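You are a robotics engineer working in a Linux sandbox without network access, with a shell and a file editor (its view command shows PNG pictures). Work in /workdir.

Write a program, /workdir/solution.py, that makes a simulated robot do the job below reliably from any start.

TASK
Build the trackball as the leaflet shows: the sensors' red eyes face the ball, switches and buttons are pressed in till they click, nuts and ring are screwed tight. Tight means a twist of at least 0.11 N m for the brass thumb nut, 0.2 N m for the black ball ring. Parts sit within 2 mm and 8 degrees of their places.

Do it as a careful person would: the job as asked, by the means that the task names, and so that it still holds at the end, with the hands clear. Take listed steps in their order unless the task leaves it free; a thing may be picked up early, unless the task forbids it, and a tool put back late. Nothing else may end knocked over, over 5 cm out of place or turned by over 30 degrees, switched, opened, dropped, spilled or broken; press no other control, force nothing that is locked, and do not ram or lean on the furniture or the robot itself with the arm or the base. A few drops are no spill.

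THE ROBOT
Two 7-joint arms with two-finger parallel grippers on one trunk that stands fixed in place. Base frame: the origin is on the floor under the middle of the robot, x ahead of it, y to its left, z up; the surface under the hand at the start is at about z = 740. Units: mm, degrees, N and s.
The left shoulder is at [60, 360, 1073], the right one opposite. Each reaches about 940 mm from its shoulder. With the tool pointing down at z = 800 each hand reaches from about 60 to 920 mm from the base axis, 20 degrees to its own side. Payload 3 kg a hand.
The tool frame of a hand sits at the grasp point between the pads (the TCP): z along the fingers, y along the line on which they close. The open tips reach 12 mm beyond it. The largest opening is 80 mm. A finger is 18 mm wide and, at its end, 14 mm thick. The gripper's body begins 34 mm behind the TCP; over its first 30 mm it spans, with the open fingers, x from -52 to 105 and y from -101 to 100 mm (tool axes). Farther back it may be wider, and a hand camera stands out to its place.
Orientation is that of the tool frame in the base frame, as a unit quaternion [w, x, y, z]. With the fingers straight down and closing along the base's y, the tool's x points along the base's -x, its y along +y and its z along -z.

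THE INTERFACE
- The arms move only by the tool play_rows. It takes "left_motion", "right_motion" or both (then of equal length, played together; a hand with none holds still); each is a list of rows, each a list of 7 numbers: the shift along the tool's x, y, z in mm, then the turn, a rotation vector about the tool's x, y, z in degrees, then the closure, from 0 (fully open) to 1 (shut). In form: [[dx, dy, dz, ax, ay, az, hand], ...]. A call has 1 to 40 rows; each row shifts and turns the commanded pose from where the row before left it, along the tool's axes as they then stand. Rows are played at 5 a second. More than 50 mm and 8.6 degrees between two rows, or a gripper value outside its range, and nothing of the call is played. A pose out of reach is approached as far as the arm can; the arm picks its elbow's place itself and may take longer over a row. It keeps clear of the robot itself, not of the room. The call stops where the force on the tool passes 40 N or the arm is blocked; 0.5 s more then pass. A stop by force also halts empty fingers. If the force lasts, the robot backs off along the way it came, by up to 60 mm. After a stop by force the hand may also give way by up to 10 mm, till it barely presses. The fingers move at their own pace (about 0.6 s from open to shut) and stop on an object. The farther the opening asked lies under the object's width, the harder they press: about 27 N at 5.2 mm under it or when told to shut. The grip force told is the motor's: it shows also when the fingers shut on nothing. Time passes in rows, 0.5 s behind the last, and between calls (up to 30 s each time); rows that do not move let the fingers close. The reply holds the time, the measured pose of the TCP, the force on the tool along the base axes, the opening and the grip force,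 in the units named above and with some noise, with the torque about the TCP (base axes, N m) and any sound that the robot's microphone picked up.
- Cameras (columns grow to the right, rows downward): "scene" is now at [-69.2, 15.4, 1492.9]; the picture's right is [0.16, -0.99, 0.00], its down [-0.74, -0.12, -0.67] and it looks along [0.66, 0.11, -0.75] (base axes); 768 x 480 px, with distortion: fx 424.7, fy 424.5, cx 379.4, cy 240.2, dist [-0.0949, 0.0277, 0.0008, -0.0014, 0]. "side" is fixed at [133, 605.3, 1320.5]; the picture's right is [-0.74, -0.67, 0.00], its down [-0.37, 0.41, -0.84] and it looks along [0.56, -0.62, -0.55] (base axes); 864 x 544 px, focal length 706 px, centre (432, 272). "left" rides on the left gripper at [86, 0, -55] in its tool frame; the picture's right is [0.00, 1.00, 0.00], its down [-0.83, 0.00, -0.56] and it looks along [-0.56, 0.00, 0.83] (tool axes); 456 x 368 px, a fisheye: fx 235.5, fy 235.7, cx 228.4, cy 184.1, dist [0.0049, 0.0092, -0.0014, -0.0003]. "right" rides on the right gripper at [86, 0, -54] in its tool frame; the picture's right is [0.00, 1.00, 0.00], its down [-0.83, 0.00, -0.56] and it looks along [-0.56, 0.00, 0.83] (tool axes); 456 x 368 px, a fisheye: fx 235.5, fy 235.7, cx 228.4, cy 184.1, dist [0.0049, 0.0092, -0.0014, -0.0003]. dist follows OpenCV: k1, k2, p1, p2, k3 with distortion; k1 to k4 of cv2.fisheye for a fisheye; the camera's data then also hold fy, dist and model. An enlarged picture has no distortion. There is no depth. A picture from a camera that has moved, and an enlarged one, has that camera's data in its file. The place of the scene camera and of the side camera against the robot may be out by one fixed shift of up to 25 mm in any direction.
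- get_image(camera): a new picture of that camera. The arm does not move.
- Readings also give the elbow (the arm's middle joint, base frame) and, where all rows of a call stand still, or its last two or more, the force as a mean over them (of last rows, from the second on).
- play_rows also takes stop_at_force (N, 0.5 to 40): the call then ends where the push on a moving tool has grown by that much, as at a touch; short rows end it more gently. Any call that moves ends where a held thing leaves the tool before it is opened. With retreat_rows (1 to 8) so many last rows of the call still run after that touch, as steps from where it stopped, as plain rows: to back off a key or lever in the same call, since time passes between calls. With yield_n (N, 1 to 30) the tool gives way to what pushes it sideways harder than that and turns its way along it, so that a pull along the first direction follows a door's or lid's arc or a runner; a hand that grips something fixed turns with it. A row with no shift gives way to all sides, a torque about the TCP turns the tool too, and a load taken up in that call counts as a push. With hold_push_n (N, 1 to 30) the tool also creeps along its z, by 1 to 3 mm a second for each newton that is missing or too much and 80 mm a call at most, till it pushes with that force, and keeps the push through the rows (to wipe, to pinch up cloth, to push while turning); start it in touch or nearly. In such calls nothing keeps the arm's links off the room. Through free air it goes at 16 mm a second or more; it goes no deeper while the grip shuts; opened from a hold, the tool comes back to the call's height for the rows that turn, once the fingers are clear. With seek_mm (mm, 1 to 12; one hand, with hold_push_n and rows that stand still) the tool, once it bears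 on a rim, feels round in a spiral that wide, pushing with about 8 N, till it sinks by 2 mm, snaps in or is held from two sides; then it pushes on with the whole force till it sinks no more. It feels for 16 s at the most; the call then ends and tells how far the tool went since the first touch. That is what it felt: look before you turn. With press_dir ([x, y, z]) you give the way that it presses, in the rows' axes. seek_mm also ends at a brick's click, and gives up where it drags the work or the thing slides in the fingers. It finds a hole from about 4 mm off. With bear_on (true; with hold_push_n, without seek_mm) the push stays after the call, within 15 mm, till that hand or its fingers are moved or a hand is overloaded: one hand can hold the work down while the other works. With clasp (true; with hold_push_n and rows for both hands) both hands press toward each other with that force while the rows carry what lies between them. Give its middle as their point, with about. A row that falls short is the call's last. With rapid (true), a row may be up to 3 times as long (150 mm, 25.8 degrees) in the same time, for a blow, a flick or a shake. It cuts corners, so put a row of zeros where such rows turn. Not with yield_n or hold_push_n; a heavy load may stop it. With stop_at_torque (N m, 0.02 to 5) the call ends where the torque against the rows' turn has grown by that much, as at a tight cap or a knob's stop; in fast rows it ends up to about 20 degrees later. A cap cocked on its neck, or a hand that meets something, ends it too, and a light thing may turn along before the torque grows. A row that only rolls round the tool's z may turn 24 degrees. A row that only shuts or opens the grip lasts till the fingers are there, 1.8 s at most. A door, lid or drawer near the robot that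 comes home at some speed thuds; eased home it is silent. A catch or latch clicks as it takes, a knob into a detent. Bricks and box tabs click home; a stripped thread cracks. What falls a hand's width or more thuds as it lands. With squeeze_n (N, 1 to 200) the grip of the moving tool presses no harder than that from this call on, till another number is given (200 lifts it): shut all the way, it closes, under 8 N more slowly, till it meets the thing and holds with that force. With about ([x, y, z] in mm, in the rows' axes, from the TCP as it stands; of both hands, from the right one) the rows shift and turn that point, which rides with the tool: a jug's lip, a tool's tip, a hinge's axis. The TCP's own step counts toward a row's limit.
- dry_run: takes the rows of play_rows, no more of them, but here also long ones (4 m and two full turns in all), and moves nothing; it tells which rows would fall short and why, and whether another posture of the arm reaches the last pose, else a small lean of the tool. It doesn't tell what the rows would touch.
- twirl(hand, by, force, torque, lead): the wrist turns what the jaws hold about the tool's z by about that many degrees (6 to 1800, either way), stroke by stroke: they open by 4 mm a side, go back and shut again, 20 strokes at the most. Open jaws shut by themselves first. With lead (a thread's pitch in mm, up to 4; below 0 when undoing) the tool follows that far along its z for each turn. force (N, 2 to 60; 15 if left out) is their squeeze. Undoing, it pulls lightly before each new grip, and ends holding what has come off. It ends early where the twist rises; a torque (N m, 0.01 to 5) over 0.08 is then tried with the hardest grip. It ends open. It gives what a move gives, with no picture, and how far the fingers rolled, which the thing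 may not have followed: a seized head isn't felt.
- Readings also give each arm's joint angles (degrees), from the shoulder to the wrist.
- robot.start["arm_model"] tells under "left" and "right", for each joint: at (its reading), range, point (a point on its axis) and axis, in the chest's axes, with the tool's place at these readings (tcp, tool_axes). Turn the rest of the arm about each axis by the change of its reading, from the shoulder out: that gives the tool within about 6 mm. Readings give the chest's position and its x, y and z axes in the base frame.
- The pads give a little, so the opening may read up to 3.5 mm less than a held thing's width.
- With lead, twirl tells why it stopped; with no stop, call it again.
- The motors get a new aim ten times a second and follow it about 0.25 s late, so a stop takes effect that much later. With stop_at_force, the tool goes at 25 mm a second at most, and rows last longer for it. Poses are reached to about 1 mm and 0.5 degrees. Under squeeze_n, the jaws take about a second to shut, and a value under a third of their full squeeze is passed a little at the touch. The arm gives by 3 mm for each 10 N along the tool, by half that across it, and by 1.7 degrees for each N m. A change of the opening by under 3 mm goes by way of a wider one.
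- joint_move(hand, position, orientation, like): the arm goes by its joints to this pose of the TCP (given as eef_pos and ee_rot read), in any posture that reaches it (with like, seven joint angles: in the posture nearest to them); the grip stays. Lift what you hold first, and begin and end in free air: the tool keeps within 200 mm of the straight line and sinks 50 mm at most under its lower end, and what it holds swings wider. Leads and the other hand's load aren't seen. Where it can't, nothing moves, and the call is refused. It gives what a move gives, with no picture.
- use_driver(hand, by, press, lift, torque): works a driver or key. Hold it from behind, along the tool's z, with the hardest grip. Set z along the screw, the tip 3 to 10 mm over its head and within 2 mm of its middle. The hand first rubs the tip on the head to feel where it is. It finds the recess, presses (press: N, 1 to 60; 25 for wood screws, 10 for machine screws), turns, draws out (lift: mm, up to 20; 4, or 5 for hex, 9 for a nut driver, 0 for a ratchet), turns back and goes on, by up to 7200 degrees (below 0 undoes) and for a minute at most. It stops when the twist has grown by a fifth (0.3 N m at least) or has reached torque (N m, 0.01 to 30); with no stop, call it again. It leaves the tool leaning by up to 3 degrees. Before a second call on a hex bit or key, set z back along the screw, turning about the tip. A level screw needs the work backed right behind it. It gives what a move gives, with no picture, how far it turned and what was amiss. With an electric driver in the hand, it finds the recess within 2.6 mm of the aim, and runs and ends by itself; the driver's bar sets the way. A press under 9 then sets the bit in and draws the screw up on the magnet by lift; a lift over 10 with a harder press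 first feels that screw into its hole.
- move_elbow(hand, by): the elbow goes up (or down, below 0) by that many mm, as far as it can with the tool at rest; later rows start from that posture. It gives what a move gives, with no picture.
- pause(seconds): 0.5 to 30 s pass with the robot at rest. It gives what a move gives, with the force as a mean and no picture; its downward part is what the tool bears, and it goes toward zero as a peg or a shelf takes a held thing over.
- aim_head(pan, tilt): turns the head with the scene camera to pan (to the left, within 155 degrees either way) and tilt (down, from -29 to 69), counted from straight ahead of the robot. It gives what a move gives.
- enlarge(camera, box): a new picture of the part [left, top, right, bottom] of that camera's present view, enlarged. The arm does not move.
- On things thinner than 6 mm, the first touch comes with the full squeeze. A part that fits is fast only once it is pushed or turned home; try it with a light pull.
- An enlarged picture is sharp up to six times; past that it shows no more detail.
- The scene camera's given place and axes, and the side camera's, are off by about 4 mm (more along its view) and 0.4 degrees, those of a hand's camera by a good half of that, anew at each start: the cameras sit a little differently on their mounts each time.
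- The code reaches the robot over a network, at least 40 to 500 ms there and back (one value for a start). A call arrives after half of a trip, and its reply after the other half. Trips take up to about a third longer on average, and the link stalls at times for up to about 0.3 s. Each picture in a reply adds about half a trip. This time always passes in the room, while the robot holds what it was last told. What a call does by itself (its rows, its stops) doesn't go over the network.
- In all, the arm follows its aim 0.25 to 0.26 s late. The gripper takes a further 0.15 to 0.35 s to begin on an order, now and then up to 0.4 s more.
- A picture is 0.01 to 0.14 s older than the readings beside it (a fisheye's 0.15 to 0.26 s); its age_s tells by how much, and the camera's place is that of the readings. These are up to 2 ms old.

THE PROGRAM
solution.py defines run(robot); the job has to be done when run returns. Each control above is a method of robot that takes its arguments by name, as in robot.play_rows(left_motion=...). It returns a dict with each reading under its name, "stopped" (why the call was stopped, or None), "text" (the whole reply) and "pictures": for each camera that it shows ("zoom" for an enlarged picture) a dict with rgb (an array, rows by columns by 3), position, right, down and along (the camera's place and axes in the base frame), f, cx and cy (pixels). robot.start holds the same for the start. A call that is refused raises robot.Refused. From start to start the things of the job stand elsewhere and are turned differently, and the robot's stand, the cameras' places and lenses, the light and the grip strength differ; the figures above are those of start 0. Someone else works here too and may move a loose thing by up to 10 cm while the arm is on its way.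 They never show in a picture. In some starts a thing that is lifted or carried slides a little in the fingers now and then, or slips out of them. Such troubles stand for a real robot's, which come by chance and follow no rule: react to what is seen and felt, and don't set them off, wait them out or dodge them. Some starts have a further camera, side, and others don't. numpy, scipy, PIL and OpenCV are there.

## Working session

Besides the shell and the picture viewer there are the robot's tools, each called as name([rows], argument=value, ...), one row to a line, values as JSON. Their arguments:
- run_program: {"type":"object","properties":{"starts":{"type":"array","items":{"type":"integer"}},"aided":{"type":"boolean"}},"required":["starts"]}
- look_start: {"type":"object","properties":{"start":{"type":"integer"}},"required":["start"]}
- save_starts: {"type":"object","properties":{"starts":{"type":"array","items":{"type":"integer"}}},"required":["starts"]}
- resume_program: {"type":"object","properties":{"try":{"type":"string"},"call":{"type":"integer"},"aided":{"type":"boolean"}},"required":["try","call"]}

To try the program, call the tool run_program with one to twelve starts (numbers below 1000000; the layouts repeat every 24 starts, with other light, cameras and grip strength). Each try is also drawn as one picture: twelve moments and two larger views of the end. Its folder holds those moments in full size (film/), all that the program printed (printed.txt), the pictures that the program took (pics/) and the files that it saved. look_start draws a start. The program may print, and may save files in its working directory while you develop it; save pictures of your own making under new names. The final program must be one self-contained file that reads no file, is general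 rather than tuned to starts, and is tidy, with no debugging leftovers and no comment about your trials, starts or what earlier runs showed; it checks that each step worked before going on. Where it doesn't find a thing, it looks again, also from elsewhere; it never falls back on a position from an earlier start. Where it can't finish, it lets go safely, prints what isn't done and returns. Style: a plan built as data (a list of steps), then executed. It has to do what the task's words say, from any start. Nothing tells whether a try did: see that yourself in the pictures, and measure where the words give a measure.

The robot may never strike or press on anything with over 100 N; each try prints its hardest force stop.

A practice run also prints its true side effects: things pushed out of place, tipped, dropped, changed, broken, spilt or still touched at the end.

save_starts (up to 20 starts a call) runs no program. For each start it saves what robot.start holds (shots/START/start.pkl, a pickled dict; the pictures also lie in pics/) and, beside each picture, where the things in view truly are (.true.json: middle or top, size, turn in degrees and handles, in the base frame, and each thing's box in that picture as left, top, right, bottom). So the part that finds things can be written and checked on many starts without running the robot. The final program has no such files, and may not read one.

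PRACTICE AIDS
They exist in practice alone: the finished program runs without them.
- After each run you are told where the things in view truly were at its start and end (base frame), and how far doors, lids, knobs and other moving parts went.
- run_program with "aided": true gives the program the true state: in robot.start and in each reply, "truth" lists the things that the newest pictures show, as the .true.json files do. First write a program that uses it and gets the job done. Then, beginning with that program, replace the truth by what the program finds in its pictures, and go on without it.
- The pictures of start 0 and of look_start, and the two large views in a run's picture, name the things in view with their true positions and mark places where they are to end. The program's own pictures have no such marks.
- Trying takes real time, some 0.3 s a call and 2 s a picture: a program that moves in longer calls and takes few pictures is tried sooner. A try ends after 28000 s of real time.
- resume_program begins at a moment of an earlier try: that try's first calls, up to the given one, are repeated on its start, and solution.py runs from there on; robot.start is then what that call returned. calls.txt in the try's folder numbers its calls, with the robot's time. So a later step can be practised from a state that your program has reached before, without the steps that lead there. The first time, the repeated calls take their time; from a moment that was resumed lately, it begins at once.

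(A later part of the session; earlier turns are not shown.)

```bash
cd /workdir/dev; cat src/c_vision.py
```

```text
# ---------------------------------------------------------------- measuring in pictures

class View:
    """A picture without distortion, with its camera's pose and the gripper that blocks part of it."""

    def __init__(self, rgb, pose, focal, centre, blockers=()):
        self.rgb, self.pose, self.focal, self.centre = rgb, pose, focal, np.asarray(centre, float)
        self.blockers = list(blockers)
        self.origin = pose[:3, 3]
        self.size = np.array(rgb.shape[1::-1])
        self.smooth = cv2.GaussianBlur(rgb.astype(np.float32), (0, 0), 0.8) + 20

    def local(self, points):
        return (points - self.origin) @ self.pose[:3, :3]

    def project(self, points):
        local = self.local(points)
        return self.focal * local[..., :2] / np.maximum(local[..., 2:], 1) + self.centre

    def rays(self, pixels):
        return np.c_[(pixels - self.centre) / self.focal, np.ones(len(pixels))] @ self.pose[:3, :3].T

    def at_height(self, pixels, z):
        rays = self.rays(pixels)
        return self.origin + rays * (z - self.origin[2]) / rays[:, 2:]

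    def scale(self, points):
        """Pixels per mm at these points."""
        return self.focal / np.maximum(self.local(points)[..., 2], 1)

    def shows(self, pixels, border=4):
        return np.all((pixels > border) & (pixels < self.size - 1 - border), -1)

    def sample(self, pixels):
        pixels = pixels.astype(np.float32)
        return cv2.remap(self.smooth, pixels[..., 0], pixels[..., 1], cv2.INTER_LINEAR,
                         borderMode=cv2.BORDER_REPLICATE)

    def standing_out(self, zone):
        """The pixels of a plain zone that differ in colour or clearly in brightness from most of those round them."""
        if not zone.any():
            return zone
        plain = np.where(zone[..., None], self.rgb, np.median(self.rgb[zone], axis=0))
        ratio = np.log(self.smooth / (cv2.medianBlur(plain.clip(0, 255).astype(np.uint8), 61) + 20.0))
        return zone & ((np.ptp(ratio, axis=2) > 0.11) | (abs(ratio.mean(2)) > 0.3))

    def matrix(self):
        """From directions in the base frame to homogeneous pixels."""
        return np.vstack([np.c_[self.focal * np.eye(2), self.centre], Z]) @ self.pose[:3, :3].T

    def silhouette(self, shapes, grown=0):
        """The pixels that these shapes cover, grown by some pixels."""
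        mask = np.zeros(self.rgb.shape[:2], np.uint8)
        for shape in shapes:
            for points, _ in shape.solids():
                cv2.fillConvexPoly(mask, cv2.convexHull(self.project(points).astype(np.int32)), 1)
        return cv2.dilate(mask, np.ones((2 * grown + 1,) * 2)) > 0


def mosaic(tiles):
    """Joins pictures taken from one place into one that looks straight down. Returns it and its valid pixels."""
    origin, zoom = tiles[0].origin, 1.2
    rgb, valid = np.zeros((840, 1100, 3), np.float32), np.zeros((840, 1100), bool)
    layout = (frame((turn(Z, 90) @ DOWN)[:3, :3], origin), zoom * (origin[2] - TABLE_HEIGHT),
              (550, zoom * (980 - origin[0])), tiles[0].blockers)
    blank = View(rgb, *layout)
    for tile in tiles:
        layers = np.dstack([tile.rgb, ~tile.silhouette(tile.blockers, 8)]).astype(np.float32)
        layers = cv2.warpPerspective(layers, blank.matrix() @ inv(tile.matrix()), blank.size)
        shown = layers[..., 3] > 0.99
        shared = shown & valid
        gain = np.median((rgb[shared] + 1) / (layers[shared][:, :3] + 1)) if shared.any() else 1
        rgb[shown & ~valid] = gain * layers[shown & ~valid][:, :3]
        valid |= shown
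    rgb[~valid] = np.median(rgb[valid], axis=0)
    return View(rgb, *layout), valid


def blobs(mask, radius):
    """The pixels at which a mask has spots of about this radius, each with a score of up to 1."""
    inner, outer = (cv2.GaussianBlur(mask.astype(np.float32), (0, 0), k * radius) for k in (0.45, 1.3))
    score = (inner - 1.6 * outer) / 0.5
    peaks = (score > 0.2) & (score == cv2.dilate(score, np.ones((int(radius) | 1,) * 2)))
    return np.argwhere(peaks)[:, ::-1], score[peaks]


def outline(view, shape, scenery, spacing, clipped=True):
    """Points on the visible outlines of a shape's solids, with their normals in the picture and tones."""
    points, normals, owners = [], [], []
    for index, (solid, _) in enumerate(shape.solids()):
        if shape.tones[index] == "unseen" or view.local(solid)[:, 2].min() < 10:
            continue
        pixels = view.project(solid)
        ring = cv2.convexHull(pixels.astype(np.float32), returnPoints=False)[:, 0]
        ring = np.append(ring, ring[0])
        sides = np.diff(pixels[ring], axis=0)
        lengths = np.hypot(*sides.T) + 1e-9
        ends = np.cumsum(lengths)
        along = np.arange(spacing / 2, ends[-1], spacing)
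        side = np.searchsorted(ends, along)
        rest = ((ends[side] - along) / lengths[side])[:, None]
        points.append(solid[ring[side]] * rest + solid[ring[side + 1]] * (1 - rest))
        normals.append(sides[side, ::-1] * (1, -1) / lengths[side, None])
        owners.append(np.full(len(side), index))
    if not points:
        return np.zeros((0, 3)), np.zeros((0, 2)), np.zeros(0, str)
    points, normals, owners = np.vstack(points), np.vstack(normals), np.concatenate(owners)
    if clipped:
        keep = view.shows(view.project(points))
        points, normals, owners = points[keep], normals[keep], owners[keep]
    pixels, scale = view.project(points), view.scale(points)
    everything = shape.plus(scenery)
    tones = np.array(everything.tones + ["nothing"])
    inner, _ = everything.first_hit(view.origin, view.rays(pixels - normals * 0.1 * scale[:, None]))
    outer, depth = everything.first_hit(view.origin, view.rays(pixels + normals * (1 + scale[:, None] / 3)))
    drop = depth - view.focal / scale
    keep = (inner == owners) & (tones[outer] != tones[owners]) & (drop > np.where(tones[owners] == "raised", 2, -4))
    wall = np.sum((view.project(points - shape.up) - pixels) * normals, 1) < -0.1 * scale
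    keep &= ~(wall & np.isin(tones[owners], ("hole", "gap")))
    return points[keep], normals[keep], tones[owners[keep]]


def find_edges(view, pixels, normals, tones, reach):
    """How far along each normal the matching edge lies, in pixels, and whether there is one."""
    steps = np.arange(-np.ceil(reach) - 3, np.ceil(reach) + 3.5)
    line = pixels[:, None] + steps[:, None] * normals[:, None]
    across = 1.5 * normals[:, None, ::-1] * (1, -1)
    colours = (view.sample(line - across) + view.sample(line) + view.sample(line + across)) / 3
    weights = np.array([TONES[tone] for tone in tones], np.float32).transpose(0, 2, 1)
    drop = (np.log(colours[:, 1:-3] / colours[:, 3:-1]) @ weights).max(2)
    here = drop[:, 1:-1]
    peaks = np.where((here >= drop[:, :-2]) & (here > drop[:, 2:]), here, 0)
    best = np.argmax(peaks * np.exp(-0.8 * (steps[3:-3] / reach) ** 2), 1)
    near = colours[np.arange(len(best))[:, None], best[:, None] + np.arange(7)]
    slope = (((near[:, :-2] - near[:, 2:]) / near[:, 3:4]) @ weights).max(2).clip(1e-4) ** 3
    offset = steps[3:-3][best] + slope @ np.arange(-2, 3) / slope.sum(1)
    return offset, peaks[np.arange(len(best)), best] > 0.05


@dataclass
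class Fit:
    pose: np.ndarray
    matched: int
    total: int

    @property
    def quality(self):
        return self.matched / (self.total + 4)

    @property
    def merit(self):
        return self.matched - 0.55 * self.total


def refine(views, shape, pose, doubt, reaches, scenery=(), axes=np.eye(3), spacing=7):
    """Moves a pose till the shape's outlines lie on the edges in the views.

    doubt holds how far the pose may be out: three shifts and three turns, along the given axes.
    reaches holds, for each round, how far in mm an edge is looked for. Besides the pose, the fit
    allows for outlines that look a little fat, and for a small drift of all views but the last.
    """
    drifts = np.repeat([0.003 * norm(view.origin - pose[:3, 3]) for view in views[:-1]] + [0.01], 2)
    stiffness = np.diag(1 / np.square([*doubt[:3], *np.radians(doubt[3:]), 0.08, *drifts]))
    state = np.zeros(len(stiffness))
    matched = total = 0
    for reach in reaches:
        placed, seen, total = shape.at(pose), [], 0
        for index, view in enumerate(views):
            points, normals, tones = outline(view, placed, [*view.blockers, *scenery], spacing)
            total += len(points)
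            if len(points):
                slack = np.zeros((len(points), len(state) - 6))
                slack[:, 0], slack[:, 1 + 2 * index:3 + 2 * index] = 1, normals
                scale = np.median(view.scale(points))
                pixels = view.project(points) + normals * scale * (slack @ state[6:])[:, None]
                offset, found = find_edges(view, pixels, normals, tones, max(reach * scale, 2.5))
                edges = pixels + offset[:, None] * normals
                seen.append((view, scale, *(a[found] for a in (moved(inv(pose), points), normals, edges, slack))))
        for softness in (0.5, 0.3, 0.2):
            matrix, vector, matched = stiffness.copy(), -stiffness @ state, 0
            for view, scale, local, normals, edges, slack in seen:
                points = moved(pose, local)
                pixels = view.project(points)
                misfit = np.sum((edges - pixels) * normals, 1) / view.scale(points) - slack @ state[6:]
                inward = -np.sum(normals * (pixels - view.centre), 1) / view.focal
                push = np.c_[normals, inward] @ view.pose[:3, :3].T
                slopes = np.c_[push @ axes, np.cross(points - pose[:3, 3], push) @ axes, slack]
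                trust = 1 / (1 + (misfit / max(softness * reach, 0.15, 0.5 / scale)) ** 2) ** 2
                trust *= min(scale, 6) ** 2 * 40 / (len(points) + 20)
                matrix += (slopes.T * trust) @ slopes
                vector += (slopes.T * trust) @ misfit
                matched += np.sum(abs(misfit) < 0.2 + 0.8 / scale)
            step = np.linalg.solve(matrix, vector)
            state += step
            pose = shift(*axes @ step[:3]) @ about(pose[:3, 3], turn(axes @ np.degrees(step[3:6]))) @ pose
    return Fit(pose, int(matched), total)


def grid(centre, spans, step):
    lines = [c + step * np.arange(-(span // step), span // step + 1) for c, span in zip(centre, spans)]
    return np.stack(np.meshgrid(*lines), -1).reshape(-1, 3)


def edge_maps(view, zoom, corner, size):
    """A function that tells, for a tone and one of 16 directions, where a shrunk picture has such edges."""
    small = cv2.resize(view.smooth, None, fx=zoom, fy=zoom, interpolation=cv2.INTER_AREA)
    small = cv2.warpAffine(small, np.c_[np.eye(2), -corner], tuple(size), borderMode=cv2.BORDER_REPLICATE)
    slopes = np.stack([cv2.Sobel(np.log(small), cv2.CV_32F, dx, 1 - dx, scale=0.25) for dx in (1, 0)])

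    @lru_cache(maxsize=None)
    def edge_map(tone, direction):
        dx, dy = slopes @ np.array(sorted(set(TONES[tone])), np.float32).T
        strength = np.hypot(dx, dy) + 1e-6
        cosine = -(dx * np.cos(direction * np.pi / 8) + dy * np.sin(direction * np.pi / 8)) / strength
        response = (cosine.clip(0) ** 6 * np.tanh(strength / 0.25)).max(2).astype(np.float32)
        return (response + cv2.dilate(response, np.ones((3, 3)))) / 2

    return edge_map


def search(views, shape, turns, centres, step, overhead=False):
    """Yields, for one likely place after the other, a pose of a shape in each of these orientations, the best first."""
    radius, anchor = norm(shape.points, axis=1).max(), centres.mean(0)
    scores = np.zeros((len(turns), len(centres)), np.float32)
    for view in views:
        if overhead:
            anchor[:2] = view.origin[:2]
        zoom = 1 / (view.scale(anchor) * step)
        spacing = min(radius / 9, 2 * step) * view.scale(anchor)
        margin = int(2 * radius / step) + 4
        spots = np.round((view.project(centres) + 0.5) * zoom - 0.5).astype(int)
        low = spots.min(0)
        columns, rows = np.ptp(spots, axis=0) + 1
        edge_map = edge_maps(view, zoom, low - margin, np.array([columns, rows]) + 2 * margin)
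        for score, rotation in zip(scores, turns):
            points, normals, tones = outline(view, shape.at(shift(*anchor) @ rotation), [], spacing, False)
            points, normals, tones = (a[tones != "groove"] for a in (points, normals, tones))
            offsets = np.round((view.project(points) - view.project(anchor)) * zoom).astype(int) + margin
            directions = np.round(heading(normals) / 22.5).astype(int) % 16
            votes = np.zeros((rows, columns), np.float32)
            for (x, y), tone, direction in zip(offsets.clip(0, 2 * margin), tones, directions):
                votes += edge_map(tone, direction)[y:y + rows, x:x + columns]
            score += votes[spots[:, 1] - low[1], spots[:, 0] - low[0]] / (len(points) + 4)
    while True:
        poses = [shift(*centres[scores[i].argmax()]) @ turns[i] for i in np.argsort(-scores.max(1))]
        yield poses
        scores[:, norm(centres - poses[0][:3, 3], axis=1) < radius] = 0


def recognise(views, kind, guess, span, scenery=()):
    """The best pose of a part of this kind within span of a guess, whichever way it lies."""
    step = max(1.3, kind.radius / 30, 1.2 / max(view.scale(guess) for view in views))
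    fit_from = lambda pose, reaches: refine(views, kind.shape, pose, (5, 5, 5, 12, 12, 12), reaches, scenery)
    poses = next(search(views, kind.shape, kind.attitudes, grid(guess, (span, span, 10), step), step))
    poses = poses[:3] + [pose for pose in poses[3:] if kind.tilt(pose) < 35][:1] + [
        pose for pose in poses[3:] if 35 < kind.tilt(pose) < 100][:1]
    best = max((fit_from(pose, (2 * step, 1.5 * step, step, 0.6)) for pose in poses), key=lambda fit: fit.merit)
    if kind.attitudes is BLOCK_ATTITUDES:
        best = max((fit_from(best.pose @ flip, (1.2, 0.6)) for flip in HALF_TURNS), key=lambda fit: fit.merit)
    return best
```

```bash
cd /workdir/dev; cat src/d_hand.py src/e_bench.py
```

```text
# ---------------------------------------------------------------- one arm

class Setback(Exception):
    """Something did not go as planned; the message tells what was seen or felt."""


def tool_yaw(pose):
    upright = pose @ DOWN
    return np.degrees(np.arctan2(upright[..., 1, 0] - upright[..., 0, 1], upright[..., 0, 0] + upright[..., 1, 1]))


def tool_tilt(pose):
    return angle(pose[..., :3, 2], -Z)


class Hand:
    """An arm with its gripper and the camera on it."""
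    WINDING = 150    # how far the wrist is wound either way from the middle of its range

    def __init__(self, robot, side):
        self.robot, self.side = robot, side
        self.sign = 1 if side == "left" else -1
        self.shoulder = np.array([60, 360 * self.sign, 1073])
        self.reply, self.lens = robot.start, robot.start["pictures"][side]
        axes = Rotation.from_matrix(np.c_[self.lens["right"], self.lens["down"], self.lens["along"]])
        self.mount = inv(self.pose) @ frame(axes.as_matrix(), self.lens["position"])
        self.calibrated = self.clicked = False
        self.bias = 0    # how far the work lies off the robot's middle toward this hand's side
        self.aim, self.opening = self.pose, self.width
        self.load = self.hold = None    # the thing in the fingers and its pose in the tool frame

    @property
    def pose(self):
        w, *vector = self.reply[f"{self.side}_ee_rot"]
        return frame(Rotation.from_quat([*vector, w]).as_matrix(), self.reply[f"{self.side}_eef_pos"])

    @property
    def width(self):
        return float(np.clip(self.reply[f"{self.side}_width"], 0, 80))

    def middle_yaw(self, pose):
        return heading(pose[..., :3, 3] - self.shoulder) - 45 * self.sign

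    def winding(self, pose):
        return wrap(tool_yaw(pose) - self.middle_yaw(pose))

    def posture(self, pose):
        """The distance from shoulder to wrist and, with the elbow up, how far the wrist is bent down."""
        along = pose[..., :3, 2]
        outward = (pose[..., :3, 3] - self.shoulder) * (1, 1, 0)
        outward /= norm(outward, axis=-1, keepdims=True)
        lean = np.arctan2(np.sum(along * outward, -1), -along[..., 2])
        wrist = (pose[..., :3, 3] - 207 * along - self.shoulder
                 - 88 * (np.cos(lean)[..., None] * outward + np.sin(lean)[..., None] * Z))
        stretch = norm(wrist, axis=-1)
        inner = np.arccos(((393 ** 2 + stretch ** 2 - 327 ** 2) / (2 * 393 * stretch)).clip(-1, 1))
        return stretch, 78 + np.degrees(np.arcsin(wrist[..., 2] / stretch) - inner - lean)

    def reaches(self, pose):
        """Whether the pose is within the arm's range, near the work and short of where the other hand waits."""
        (stretch, bend), aside = self.posture(pose), pose[..., 1, 3] * self.sign
        return ((stretch > 260) & (stretch < 705) & (bend > -20) & (abs(self.winding(pose)) <= self.WINDING)
                & (aside > max(self.bias, 0) - 200) & (aside < self.bias + 470))

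    def berth(self):
        """Where the hand waits: edge on, out of the other's way and never far to the side of the work."""
        return shift(460, self.sign * (400 + min(self.bias, 0)), 960) @ turn(Z, -90 * self.sign) @ DOWN

    def swivel(self):
        """How far the elbow has swung to a side, in mm."""
        across = unit(np.cross(Z, (self.pose @ shift(z=-207))[:3, 3] - self.shoulder))
        return abs((self.reply[f"{self.side}_elbow"] - self.shoulder) @ across)

    def raise_elbow(self):
        if self.swivel() > 130:
            self.reply = self.robot.move_elbow(hand=self.side, by=150)
            self.aim = self.pose

    def path(self, start, end, step=40, sweep=7):
        """The poses from start to end, with the wrist going round the way that its range allows."""
        a, b = (np.r_[pose[:3, 3], rotation_vector(swing(-Z, pose[:3, 2])), self.middle_yaw(pose) + self.winding(pose)]
                for pose in (start, end))
        count = int(max(norm((b - a)[:3]) / step, norm((b - a)[3:]) / sweep)) + 1
        return [shift(*v[:3]) @ turn(v[3:6]) @ turn(Z, v[6]) @ DOWN for v in np.linspace(a, b, count + 1)[1:]]

    def rows(self, poses):
        changes = inv([self.aim, *poses[:-1]]) @ poses
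        return np.c_[changes[:, :3, 3], rotation_vector(changes), np.full(len(poses), 1 - self.opening / 80)].tolist()

    def play(self, rows, aim, **options):
        """Plays rows that lead to an aim. Returns why they were stopped, if they were."""
        try:
            for first in range(0, len(rows), 40):
                self.reply = self.robot.play_rows(**{f"{self.side}_motion": rows[first:first + 40]}, **options)
                self.clicked |= "snap" in self.reply["text"]
                if self.reply["stopped"]:
                    break
        except self.robot.Refused as refusal:
            self.aim = self.pose
            raise Setback(f"a move was refused: {refusal}")
        miss = inv(aim) @ self.pose
        far = self.reply["stopped"] or max(*abs(miss[:3, 3]), *abs(rotation_vector(miss))) > 1.2
        self.aim = self.pose if far else aim @ shift(*0.3 * miss[:3, 3]) @ turn(rotation_vector(miss), 0.3)
        return self.reply["stopped"]

    def move(self, *goals, step=40, rest=0, **options):
        poses = [pose for start, end in zip([self.aim, *goals], goals) for pose in self.path(start, end, step)]
        return self.play(self.rows(poses + poses[-1:] * rest), goals[-1], **options)

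    def go(self, *goals, **options):
        """A move on which nothing should be met."""
        for way in (goals, goals[-1:]):
            stop = self.move(*way, **options)
            if stop:
                raise Setback(f"the {self.side} hand was stopped: {stop}")
            miss = inv(goals[-1]) @ self.pose
            if max(norm(miss[:3, 3]), norm(rotation_vector(miss))) < 3:
                return
        raise Setback(f"the {self.side} hand fell short of its aim")

    def lift(self, height, **options):
        self.go(shift(z=min(height, 6)) @ self.aim, shift(z=min(height, 16)) @ self.aim, shift(z=height) @ self.aim,
                **options)

    def roll(self, degrees, rate=22.5, **options):
        """Turns about the tool's z, clockwise from above."""
        count = int(abs(degrees) / rate) + 1
        rows = [[0, 0, 0, 0, 0, float(degrees / count), 1 - self.opening / 80]] * count
        return self.play(rows, self.aim @ turn(Z, degrees), **options)

    def set_fingers(self, opening, squeeze=200):
        self.opening = float(min(opening, 80))
        self.play([[0, 0, 0, 0, 0, 0, 1 - self.opening / 80]], self.aim, squeeze_n=squeeze)

    def let_go(self, slack):
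        self.load = self.hold = None
        self.set_fingers(self.width + slack)

    def can_follow(self, goals):
        """Asks the robot whether the arm can follow a way, which the simple test of range can't tell for a steep lean."""
        poses = [pose for start, end in zip([self.aim, *goals], goals) for pose in self.path(start, end, 80, 20)]
        reply = self.robot.dry_run(**{f"{self.side}_motion": self.rows(poses)[:40]})
        return "fall short" not in reply["text"]

    def look(self, point, radius):
        """An enlarged picture of what lies within a radius of a point."""
        camera, lens = self.pose @ self.mount, self.lens
        local, size = (point - camera[:3, 3]) @ camera[:3, :3], np.array(lens["rgb"].shape[1::-1])
        half = np.clip(lens["f"] * np.arctan(radius / norm(local)), 40, 130) * size / size[0]
        middle = (lens["cx"], lens["cy"]) + lens["f"] * np.radians(angle(local, Z)) * unit(local[:2])
        middle = middle.clip(half, size - half)
        corners = [int(value) for value in (*middle - half, *middle + half)]
        picture = self.robot.enlarge(camera=self.side, box=corners)["pictures"]["zoom"]
        blockers = [gripper(self.width).plus([PALM]).at(self.pose)]
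        return View(picture["rgb"], camera, picture["f"], (picture["cx"] - 0.5, picture["cy"] - 0.5), blockers)

    def calibrate(self):
        """Finds how the camera truly sits, from where it sees its own open fingers."""
        seen, mount = self.look(self.pose[:3, 3], 57), self.mount
        fit = refine([View(seen.rgb, mount, seen.focal, seen.centre)], gripper(self.width).at(inv(mount)), mount,
                     (2.5, 2.5, 5, 0.15, 0.15, 0.2), (6, 4, 3, 2, 1, 0.6, 0.6), axes=mount[:3, :3], spacing=4)
        if fit.quality > 0.6:
            self.mount, self.calibrated = mount @ inv(fit.pose) @ mount, True


# ---------------------------------------------------------------- where things are

class Relief:
    """The height of everything on the table, on a grid of 1 mm."""
    CORNER, SIZE = np.array([150, -750]), np.array([1000, 1500])

    def __init__(self, shapes, clutter=0):
        self.heights = np.full(self.SIZE, TABLE_HEIGHT, np.float32)
        self.clutter, self.widened = clutter, {}
        for shape in shapes:
            for points, planes in shape.solids():
                corners = self.cells(points)
                low, high = corners.min(0), corners.max(0) + 1
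                inside = np.zeros(high - low, np.uint8)
                cv2.fillConvexPoly(inside, cv2.convexHull((corners - low)[:, ::-1].astype(np.int32)), 1)
                x, y = np.nonzero(inside) + (low + self.CORNER)[:, None]
                top = np.full(len(x), points[:, 2].max())
                for a, b, c, d in planes[planes[:, 2] > 0.2]:
                    top = np.minimum(top, -(a * x + b * y + d) / c)
                cells = tuple((x, y) - self.CORNER[:, None])
                self.heights[cells] = np.maximum(self.heights[cells], top)

    def cells(self, points):
        return np.round(points[..., :2] - self.CORNER).astype(int).clip(0, self.SIZE - 1)

    def under(self, points, margin=0):
        """The greatest height within a margin of each point. Wide margins also take in the clutter."""
        if margin not in self.widened:
            heights = np.maximum(self.heights, self.clutter) if margin >= 10 else self.heights
            form = cv2.MORPH_ELLIPSE if margin < 7 else cv2.MORPH_RECT
            self.widened[margin] = cv2.dilate(heights, cv2.getStructuringElement(form, (2 * margin + 1,) * 2))
        cells = self.cells(points)
        return self.widened[margin][cells[..., 0], cells[..., 1]]

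    def room(self, poses, points, margin):
        """For each pose, how far the points that ride with it stay above the relief."""
        points = moved(np.asarray(poses), points)
        return (points[..., 2] - self.under(points, margin)).min(-1)


SURE = 0.6    # the score above which a guess is trusted till its turn comes


@dataclass(eq=False)
class Thing:
    """A loose part, or what may be one. Till it is measured from near by, only its place is known."""
    kind: Kind
    pose: np.ndarray
    score: float = 1
    measured: bool = False

    @property
    def place(self):
        return self.pose[:3, 3]

    def shape(self):
        if self.measured or not self.kind.colour:
            return self.kind.shape.at(self.pose)
        return Shape([(lathe((self.kind.radius + 2, -10), (self.kind.radius + 2, self.kind.radius)) + self.place,
                       "unseen")])


class Bench:
    """The board, the chassis with the parts fitted so far, the loose parts and the clutter round them."""
    MAT_COLOUR = np.array([122, 160, 146], np.float32)
    PLATE = TABLE_HEIGHT + MAT_THICKNESS + PLATE_HEIGHT

    def __init__(self):
        self.board = self.chassis = None
        self.seated = {}     # for each step whose part is in place, its pose on the chassis
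        self.loose = []      # as many things of each kind as are still to be fitted
        self.leads = []      # further guesses, the likeliest first
        self.doubted = []    # places where a close look found nothing
        self.clutter = np.zeros(Relief.SIZE, np.float32)

    def assembly(self, without=None):
        return CHASSIS.plus([step.kind.shape.at(pose) for step, pose in self.seated.items() if step is not without])

    def shapes(self, without=None):
        """All that stands on the table but one thing, or but the part of one step."""
        return ([BOARD.at(self.board), self.assembly(without).at(self.chassis)]
                + [thing.shape() for thing in self.loose if thing is not without])

    def relief(self, without=None):
        return Relief(self.shapes(without), self.clutter)

    def scenery(self, thing):
        """What is known well enough to count as hiding parts of a thing."""
        return [HOLDERS.plus([RIMS]).at(self.board), self.assembly().at(self.chassis),
                *(other.shape() for other in self.neighbours(thing) if other.measured)]

    def neighbours(self, thing):
        gap = lambda other: norm(other.place - thing.place) - other.kind.radius - thing.kind.radius
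        return sorted((other for other in self.loose if other is not thing and gap(other) < 25), key=gap)

    def seat(self, step):
        return self.chassis @ step.seat

    def fitted(self, *kinds):
        return [step.kind.shape.at(self.seat(step)) for step in self.seated if step.kind in kinds]

    def on_chassis(self, point):
        return all(abs(inv(self.chassis) @ (*point, 1))[:2] < (79, 51))

    def fits(self, step, pose, high=0):
        """Whether a part in this pose sits in a step's seat, or up to so high above it."""
        seat = step.kind.nearest(self.seat(step), pose)
        off = (pose - seat)[:3, 3]
        return norm(off - Z * np.clip(off[2], 0, high)) < 1.9 and norm(rotation_vector(inv(seat) @ pose)) < 6.5

    def unseat(self, step):
        """Counts a part as loose again and as lying about its seat."""
        del self.seated[step]
        self.loose.append(Thing(step.kind, self.seat(step), SURE))

    def lose(self, kind, point):
        """Counts a part as having fallen from a point."""
        height = self.relief().under(point) + 0.4 * kind.radius
        self.loose.append(Thing(kind, shift(*point[:2], height) @ kind.attitudes[0], SURE))

    def missing(self, kind):
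        return kind.count - sum(step.kind is kind for step in self.seated)

    def level_chassis(self):
        return shift(*self.chassis[:2, 3], self.PLATE) @ turn(Z, heading(self.chassis[:3, 0]))

    def take_stock(self, mosaics):
        """Finds everything anew in the mosaics of a survey. Tells whether board and chassis were seen."""
        views = [view for view, _ in mosaics]
        if not (self.find_board(views) and self.find_chassis(views)):
            return False
        ground, earlier = Relief([BOARD.at(self.board), self.assembly().at(self.chassis)]), self.loose
        self.loose, self.leads = [], []
        colours = [self.colours(view, valid) for view, valid in mosaics]
        self.find_clutter(views, colours, ground)
        for kind in KINDS:
            if self.missing(kind):
                self.keep_best(kind, [*self.guesses(kind, views, colours, ground), *(
                    Thing(kind, thing.pose, min(thing.score, 0.55)) for thing in earlier if thing.kind is kind)])
        return True

    def find_board(self, views):
        if self.board is None:
            centres = grid((720, 100, TABLE_HEIGHT + MAT_THICKNESS), (250, 400, 0), 4)
            pose = next(search(views, HOLDERS, [turn(Z, a) for a in range(-45, 46, 3)], centres, 4, overhead=True))[0]
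            fit = refine(views[::-1], HOLDERS, pose, (10, 10, 0.1, 0.02, 0.02, 3), (5, 4, 2, 1.5))
            self.board = fit.pose if fit.quality > 0.35 else None
        return self.board is not None

    def adjust_board(self, views, thing):
        """Corrects the board's place where close views show its holders."""
        fit = refine(views, HOLDERS, self.board, (2, 2, 0.01, 0.01, 0.01, 0.05), (4, 3, 2, 1, 0.6), [thing.shape()])
        if fit.quality > 0.55 and fit.matched > 60:
            self.board = fit.pose

    def find_chassis(self, views):
        shape = self.assembly()
        fit_from = lambda pose: refine(views, shape, pose, (10, 10, 0.1, 0.02, 0.02, 3), (8, 6, 4, 2, 1.5))
        fits = [] if self.chassis is None else [fit_from(self.level_chassis())]
        if not fits or fits[0].quality < 0.5:
            centres = moved(self.board, grid((-60, -118, PLATE_HEIGHT), (200, 250, 0), 4))
            fits += map(fit_from, next(search(views, shape, spins(5), centres, 4, overhead=True))[:3])
        best = max(fits, key=lambda fit: fit.quality)
        if best.quality > 0.35:
            self.chassis = best.pose
        return best.quality > 0.35

    def colours(self, view, valid):
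        """Hue, saturation and value, balanced on the mat; black where a loose part can't be seen."""
        mat = valid & view.silhouette([MAT.at(self.board)]) & ~view.silhouette(
            [LEAFLET.at(self.board), CHASSIS.at(self.chassis)])
        rgb = view.rgb * self.MAT_COLOUR / np.median(view.rgb[mat if mat.any() else valid], axis=0)
        fitted = self.fitted(*(kind for kind in KINDS if kind.colour))
        rgb[~valid | view.silhouette([LEAFLET.at(self.board)]) | view.silhouette(fitted, 3)] = 0
        return cv2.cvtColor(rgb, cv2.COLOR_RGB2HSV)

    def guesses(self, kind, views, colours, ground):
        """Where parts of a kind may lie: told by colour, by outline or, if small and grey, by standing out."""
        if kind.colour:
            alike = [thing.shape() for thing in self.loose if thing.kind is BALL] + self.fitted(ROLLER)
            return [thing for view, hsv in zip(views, colours) for thing in self.spots(
                kind, view, kind.coloured(hsv) & ~view.silhouette(alike if kind is NUT else [], 3), ground)]
        if kind.name not in RACKS:
            return self.outlines(kind, views, ground, grid((630, 0, 0), (300, 600, 0), max(2, kind.radius / 25)))
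        racked = [max((self.sighting(kind, view, self.board @ rack) for view in views), key=lambda thing: thing.score)
                  for rack in RACKS[kind.name]]
        found = [thing for thing in racked if thing.score > SURE]
        if len(found) < self.missing(kind):
            known = [self.assembly().at(self.chassis), HOLDERS.plus([RIMS]).at(self.board),
                     *(thing.shape() for thing in found + self.loose)]
            strays = racked + self.outlines(kind, views, ground, moved(self.chassis, grid((0, 0, 0), (80, 52, 0), 2)))
            for view, hsv in zip(views, colours):
                free, mat = (hsv[..., 2] > 0) & ~view.silhouette(known, 2), view.silhouette([MAT.at(self.board)])
                free &= cv2.morphologyEx(mat.astype(np.uint8), cv2.MORPH_GRADIENT, np.ones((11, 11))) == 0
                strays += self.spots(kind, view, view.standing_out(free & mat) | view.standing_out(free & ~mat), ground)
            found += [Thing(kind, thing.pose, thing.score * (0.55 - norm(thing.place - self.chassis[:3, 3]) / 2000))
                      for thing in strays]
        return found

    def spots(self, kind, view, mask, ground):
        """Guesses at parts where a mask has spots of their size."""
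        size = kind.radius * {BALL: 1, ROLLER: 0.65}.get(kind, 0.9)
        mask = cv2.morphologyEx(mask.astype(np.uint8), cv2.MORPH_CLOSE, np.ones((7, 7)))
        for pixel, score in zip(*blobs(mask, 1.2 * size)):
            place = view.at_height(pixel[None], TABLE_HEIGHT + 3 + size)[0]
            place = view.at_height(pixel[None], min(ground.under(place), self.PLATE + 26) + 0.8 * size)[0]
            slant = np.cos(np.radians(angle(view.origin - place, Z)))
            yield Thing(kind, shift(*place), score * slant * (0.5 if self.clutter[tuple(ground.cells(place))] else 1))

    def outlines(self, kind, views, ground, centres):
        """Guesses at parts where their outline shows about some of these places."""
        found, step = [], norm(centres[1] - centres[0])
        centres[:, 2] = ground.under(centres) - moved(kind.attitudes[0], kind.shape.points)[:, 2].min()
        free = (centres[:, 2] < self.PLATE + 40) & (self.clutter[tuple(ground.cells(centres).T)] == 0)
        known = [LEAFLET.at(self.board), *(thing.kind.shape.at(thing.pose) for thing in self.loose if thing.score > SURE),
                 *self.fitted(kind)]
        for view in views:
            near = centres[free & view.shows(view.project(centres))]
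            near = near[~view.silhouette(known)[tuple(view.project(near).astype(int).T[::-1])]]
            if len(near):
                for poses in islice(search([view], kind.shape, kind.attitudes, near, step, True), 5):
                    found += [self.sighting(kind, view, pose, step) for pose in poses[:2]]
        return found

    def sighting(self, kind, view, pose, step=2):
        fit = refine([view], kind.shape, pose, (5, 5, 1, 2, 2, 5), (2 * step, 1.5 * step, step, 1),
                     [BOARD.at(self.board)], spacing=3)
        return Thing(kind, fit.pose, fit.quality)

    def keep_best(self, kind, guesses):
        """Takes the best guesses that lie well apart for the parts still to be fitted, and the next best as leads."""
        kept, count = [], self.missing(kind)
        for thing in guesses:
            thing.score -= 0.2 * sum(other is kind and norm(thing.place - place) < 15 for other, place in self.doubted)
        for thing in sorted(guesses, key=lambda thing: -thing.score):
            if all(norm((thing.place - other.place)[:2]) > max(15, kind.radius) for other in kept):
                kept.append(thing)
        self.loose += kept[:count]
        self.leads += kept[count:count + 5]

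    def dismiss(self, thing):
        """Gives up a guess for the next lead."""
        self.doubted.append((thing.kind, thing.place))
        self.loose.remove(thing)
        for lead in [lead for lead in self.leads if lead.kind is thing.kind][:1]:
            self.leads.remove(lead)
            self.loose.append(lead)

    def find_clutter(self, views, colours, ground):
        """Large dark or coloured things beside the board count as heaps to keep away from."""
        for view, hsv in zip(views, colours):
            _, saturation, value = np.moveaxis(hsv, 2, 0)
            odd = ((value < 105) | (saturation > 0.3)) & ~view.silhouette([MAT.at(self.board)], 5)
            heaps = cv2.morphologyEx(odd.astype(np.uint8), cv2.MORPH_OPEN, np.ones((47, 47))) * (value > 0)
            heaps = cv2.morphologyEx(heaps, cv2.MORPH_OPEN, np.ones((11, 11)))
            pixels = np.argwhere(cv2.morphologyEx(heaps, cv2.MORPH_CLOSE, np.ones((121, 121))))
            if len(pixels):
                cells = ground.cells(view.at_height(pixels[:, ::-1], TABLE_HEIGHT + 20))
                self.clutter[cells[:, 0], cells[:, 1]] = TABLE_HEIGHT + 70
```

```bash
cd /workdir/dev; cat src/f_planner.py
```

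```text
# ---------------------------------------------------------------- choosing grips and paths

BODY_POINTS = HAND_BODY.skin(8)


@lru_cache(maxsize=None)
def finger_points(opening, inner=None):
    return gripper(opening, inner).skin(2.5)


def raised(pose, level):
    return shift(z=max(level - pose[2, 3], 0)) @ pose


@dataclass
class Grasp:
    hand: Hand
    pose: np.ndarray
    width: float
    opening: float
    direct: bool    # whether the part can go straight to its seat in it
    cost: float


class Planner:
    def __init__(self, bench, hands):
        self.bench, self.hands = bench, hands

    def route(self, hand, goal):
        """Waypoints to a goal: up, across as low as is safe, and down."""
        level = hand.aim[2, 3]
        if self.bench.chassis is not None:
            points = [BODY_POINTS, *(finger_points(round(width)) for width in (hand.width, hand.opening))]
            if hand.load:
                points.append(moved(hand.hold, hand.load.kind.shape.skin(6)))
            across = np.array([hand.aim, *hand.path(hand.aim, goal, 12)])
            level = max(across[:, 2, 3] - self.bench.relief().room(across, np.vstack(points), 10)) + 10
        return [raised(hand.aim, level), raised(goal, level), goal]

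    def viewpoint(self, hand, point, height, bearing, subject=None):
        """A free pose from which the camera sees a point, as nearly as may be from a bearing, or None."""
        relief, back = self.bench.relief(subject), unit(np.cross(point - hand.shoulder, Z))
        poses = np.array([shift(*point) @ turn(back, lean) @ spin @ shift(z=height) @ DOWN
                          for lean in (-16, -8, 0, 8, 16, 24, 32, 40) for spin in spins(10)])
        sights = (poses @ hand.mount)[:, :3, 3] - point
        lines = point + np.linspace(0.12, 0.6, 12)[:, None, None] * sights
        cost = (angle(sights, (turn(Z, bearing) @ turn(Y, 32))[:3, 2]) + 1.2 * tool_tilt(poses)
                + 2 * (relief.under(lines) - lines[..., 2]).max(0).clip(0, 15))
        room = np.minimum(relief.room(poses, BODY_POINTS, 10), relief.room(poses, finger_points(60), 10))
        usable = hand.reaches(poses) & (room > 5)
        return poses[usable][cost[usable].argmin()] if usable.any() else None

    def seating(self, hand, step, hold, width):
        """The best tool pose for bringing a held part to its seat, or None."""
        chassis, relief = self.bench.level_chassis(), self.bench.relief(step)
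        poses = np.array([step.kind.nearest(chassis @ step.seat, chassis @ spin @ DOWN @ hold) @ inv(hold)
                          for spin in spins(15)])
        poses[:, 2, 3] += step.short
        fingers = finger_points(round(width + step.slack), round(width))
        usable = (hand.reaches(poses) & (tool_tilt(poses) < 20) & (relief.room(poses, BODY_POINTS, 5) > 3)
                  & (relief.room(poses, fingers, 0) > -1.5))
        cost = sum(-relief.room(poses, fingers, margin).clip(max=1) for margin in (0, 2, 4))
        cost += 0.01 * abs(hand.winding(poses) - (hand.WINDING if step.thread else hand.winding(hand.aim)))
        return poses[usable][cost[usable].argmin()] if usable.any() else None

    def grasps(self, thing, step):
        """The ways to pick a thing up, the best first: to fit it at once, else to set it down better than it lies."""
        relief, found = self.bench.relief(thing), []
        for grip in thing.kind.grips:
            for flip in spins(180):
                straight = inv(grip.pose @ flip @ shift(z=-grip.depth))
                direct = [hand for hand in self.hands if step and thing.kind is step.kind and grip.fitting
                          and self.seating(hand, step, straight, grip.width) is not None]
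                for lean in range(-grip.lean, grip.lean + 1, 6):
                    found += self.leaning_grasps(thing, relief, grip, flip, lean, [] if lean else direct)
        return sorted(found, key=lambda grasp: grasp.cost)

    def leaning_grasps(self, thing, relief, grip, flip, lean, direct):
        """For each hand the best grasp with this grip and lean, if there is one."""
        kind, depth = thing.kind, 3 if lean else grip.depth
        grips = thing.pose @ np.array(spins(15) if kind.is_round else kind.same) @ grip.pose @ flip @ turn(Y, lean)
        grips = grips[(tool_tilt(grips) < 53) & (abs(grips[:, 2, 1]) < (0.3 if lean else 0.6))]
        if not len(grips):
            return
        poses = grips @ shift(z=-depth)
        body = relief.room(poses, BODY_POINTS, 4) - 3.5
        cost = grip.cost + 0.3 * tool_tilt(poses) - 0.3 * (relief.room(poses, BODY_POINTS, 14) - 8).clip(-40, 0)
        options = []
        for slack, charge in ((16, 0), (10, 5), (6, 15)):
            opening = min(round(grip.width + slack), 80)
            fingers = finger_points(opening, round(grip.width) - 1)
            rise = -np.minimum(body, relief.room(poses, fingers, 1) - 0.9).clip(max=0)
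            tight = sum(6 * (relief.room(poses, fingers, margin) + rise < 0) for margin in (2, 4, 6))
            options += [(total, shift(z=up) @ pose, up, opening)
                        for total, pose, up in zip(cost + charge + tight + 2 * rise, poses, rise) if up < 10]
        for hand in self.hands:
            for total, pose, up, opening in sorted(options, key=lambda option: option[0] + self.effort(hand, option[1])):
                x, _, z = (0, 0, depth) - up * pose[2, :3]
                if hand.reaches(pose) and abs(x) < 7.2 and z < 9.6 and abs(x) + z < 15.5:
                    fits = hand in direct and up < 1.2
                    detour = 0 if fits else self.detour(thing, inv(pose) @ thing.pose, grip.width)
                    yield Grasp(hand, pose, grip.width, opening, fits, total + self.effort(hand, pose) + detour)
                    break

    def pinches(self, thing):
        """Makeshift grasps of a thing that is hemmed in: from any side on which the tips get past its widest place."""
        relief, found = self.bench.relief(thing), []
        skin = thing.kind.shape.skin(1.5) @ thing.pose[:3, :3].T
        attitudes = [tilt @ spin @ DOWN for tilt in tilts(15, 30) for spin in spins(15)]
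        for attitude, along in product(attitudes, range(-20, 21, 4)):
            local = skin @ attitude[:3, :3]
            between = local[abs(local[:, 0] - along) < 9]
            if abs(attitude[2, 1]) > 0.27 or abs(along) > 0.6 * np.ptp(local[:, 0]) or not len(between):
                continue
            a, b = (between[side * between[:, 1] > max(side * between[:, 1]) - 0.3] for side in (1, -1))
            width, skew = a[:, 1].max() - b[:, 1].min(), angle(a.mean(0) - b.mean(0), Y)
            if not 7 < width < 70 or skew > 32:
                continue
            for slack, bite in ((9, 7.5), (9, 3.5), (4, 6.5), (4, 3.5)):
                depth, opening = max(a[:, 2].min(), b[:, 2].min()) + bite - 11.6, round(width + slack)
                pose = shift(*thing.place) @ attitude @ shift(along, a[:, 1].max() - width / 2, depth)
                if (relief.room(pose, finger_points(opening, round(width) - 3), 1) > 0.5
                        and relief.room(pose, BODY_POINTS, 3) > 2):
                    cost = (0.3 * tool_tilt(pose) + abs(along) + skew - 3 * bite - 2 * slack
                            + self.detour(thing, inv(pose) @ thing.pose, width))
                    found += [Grasp(hand, pose, width, opening, False, cost + self.effort(hand, pose))
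                              for hand in self.hands if hand.reaches(pose)]
                    break
        return sorted(found, key=lambda grasp: grasp.cost)

    @staticmethod
    def effort(hand, pose):
        return 0.02 * abs(hand.winding(pose) - hand.winding(hand.aim)) + 0.01 * norm((pose - hand.aim)[:3, 3])

    def detour(self, thing, hold, width):
        """What it costs to set a thing down on the way, by how far from upright it is left."""
        rest = self.rest(thing.kind, hold, width)
        if rest is None:
            return 1000
        tilt = thing.kind.tilt(rest @ hold)
        return 100 + 0.3 * tool_tilt(rest) + (3 * tilt if tilt < 20 else 100 + tilt)

    @staticmethod
    def rest(kind, hold, width):
        """The tool pose that sets a held part down on the origin, as upright as the hand's bulk allows, or None."""
        fingers = gripper(width + 12).points
        for up in kind.rests:
            if kind.is_round and up is Y:
                up = unit(-hold[2, :3] * (1, 1, 0) + 1e-6 * Y)
            pointing = (DOWN @ hold)[:3, :3] @ up
            for left in (0, 4, 8, 12):
                pose = turn(unit(np.cross(pointing, Z)), max(angle(pointing, Z) - left, 0)) @ DOWN
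                pose = shift(*-(pose @ hold)[:2, 3], -moved(pose @ hold, kind.shape.points)[:, 2].min()) @ pose
                if (tool_tilt(pose) < 53 and moved(pose, fingers)[:, 2].min() > 0.6
                        and moved(pose, HAND_BODY.points)[:, 2].min() > 3.5):
                    return pose
        return None

    def places(self, hand):
        """Tool poses that set the load down on a free, flat spot that both hands reach, the best first."""
        kind, relief = hand.load.kind, self.bench.relief()
        rest = self.rest(kind, hand.hold, hand.width)
        if rest is None:
            return []
        spots = moved(self.bench.board, grid((-150, -118, 0), (175, 250, 0), 25))
        spots[:, 2] = relief.under(spots)
        for other in self.hands:
            spots = spots[(norm((spots - other.shoulder)[:, :2], axis=1) < 775) & (abs(spots[:, 1]) < 190)]
        crowding = sum((relief.under(spots, int(kind.radius + margin)) - spots[:, 2]).clip(0, 25) for margin in (20, 45))
        charge = crowding + 0.04 * norm(spots - hand.aim[:3, 3], axis=1)
        best = [i for i in np.argsort(charge) if spots[i, 2] < TABLE_HEIGHT + MAT_THICKNESS + 1][:20]
        poses = np.array([shift(*spots[i]) @ spin @ rest for i in best for spin in spins(15)])
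        cost = np.repeat(charge[best], 24) + [self.effort(hand, pose) for pose in poses]
        outward = np.sum((poses[:, :2, 3] - hand.shoulder[:2]) * poses[:, :2, 2], 1) / 25
        cost += outward.clip(0) - 0.3 * (relief.room(poses, BODY_POINTS, 14) - 3).clip(-40, 0)
        footprint, ground = moved(poses @ hand.hold, kind.shape.points), np.repeat(spots[best, 2], 24)[:, None]
        flat = (relief.under(footprint, 6) < ground + 0.5).all(1) & (relief.under(footprint) > ground - 0.5).all(1)
        usable = (flat & hand.reaches(poses) & (relief.room(poses, BODY_POINTS, 6) > 3)
                  & (relief.room(poses, finger_points(round(hand.width + 12)), 4) > 0))
        return list(poses[usable][np.argsort(cost[usable])])
```

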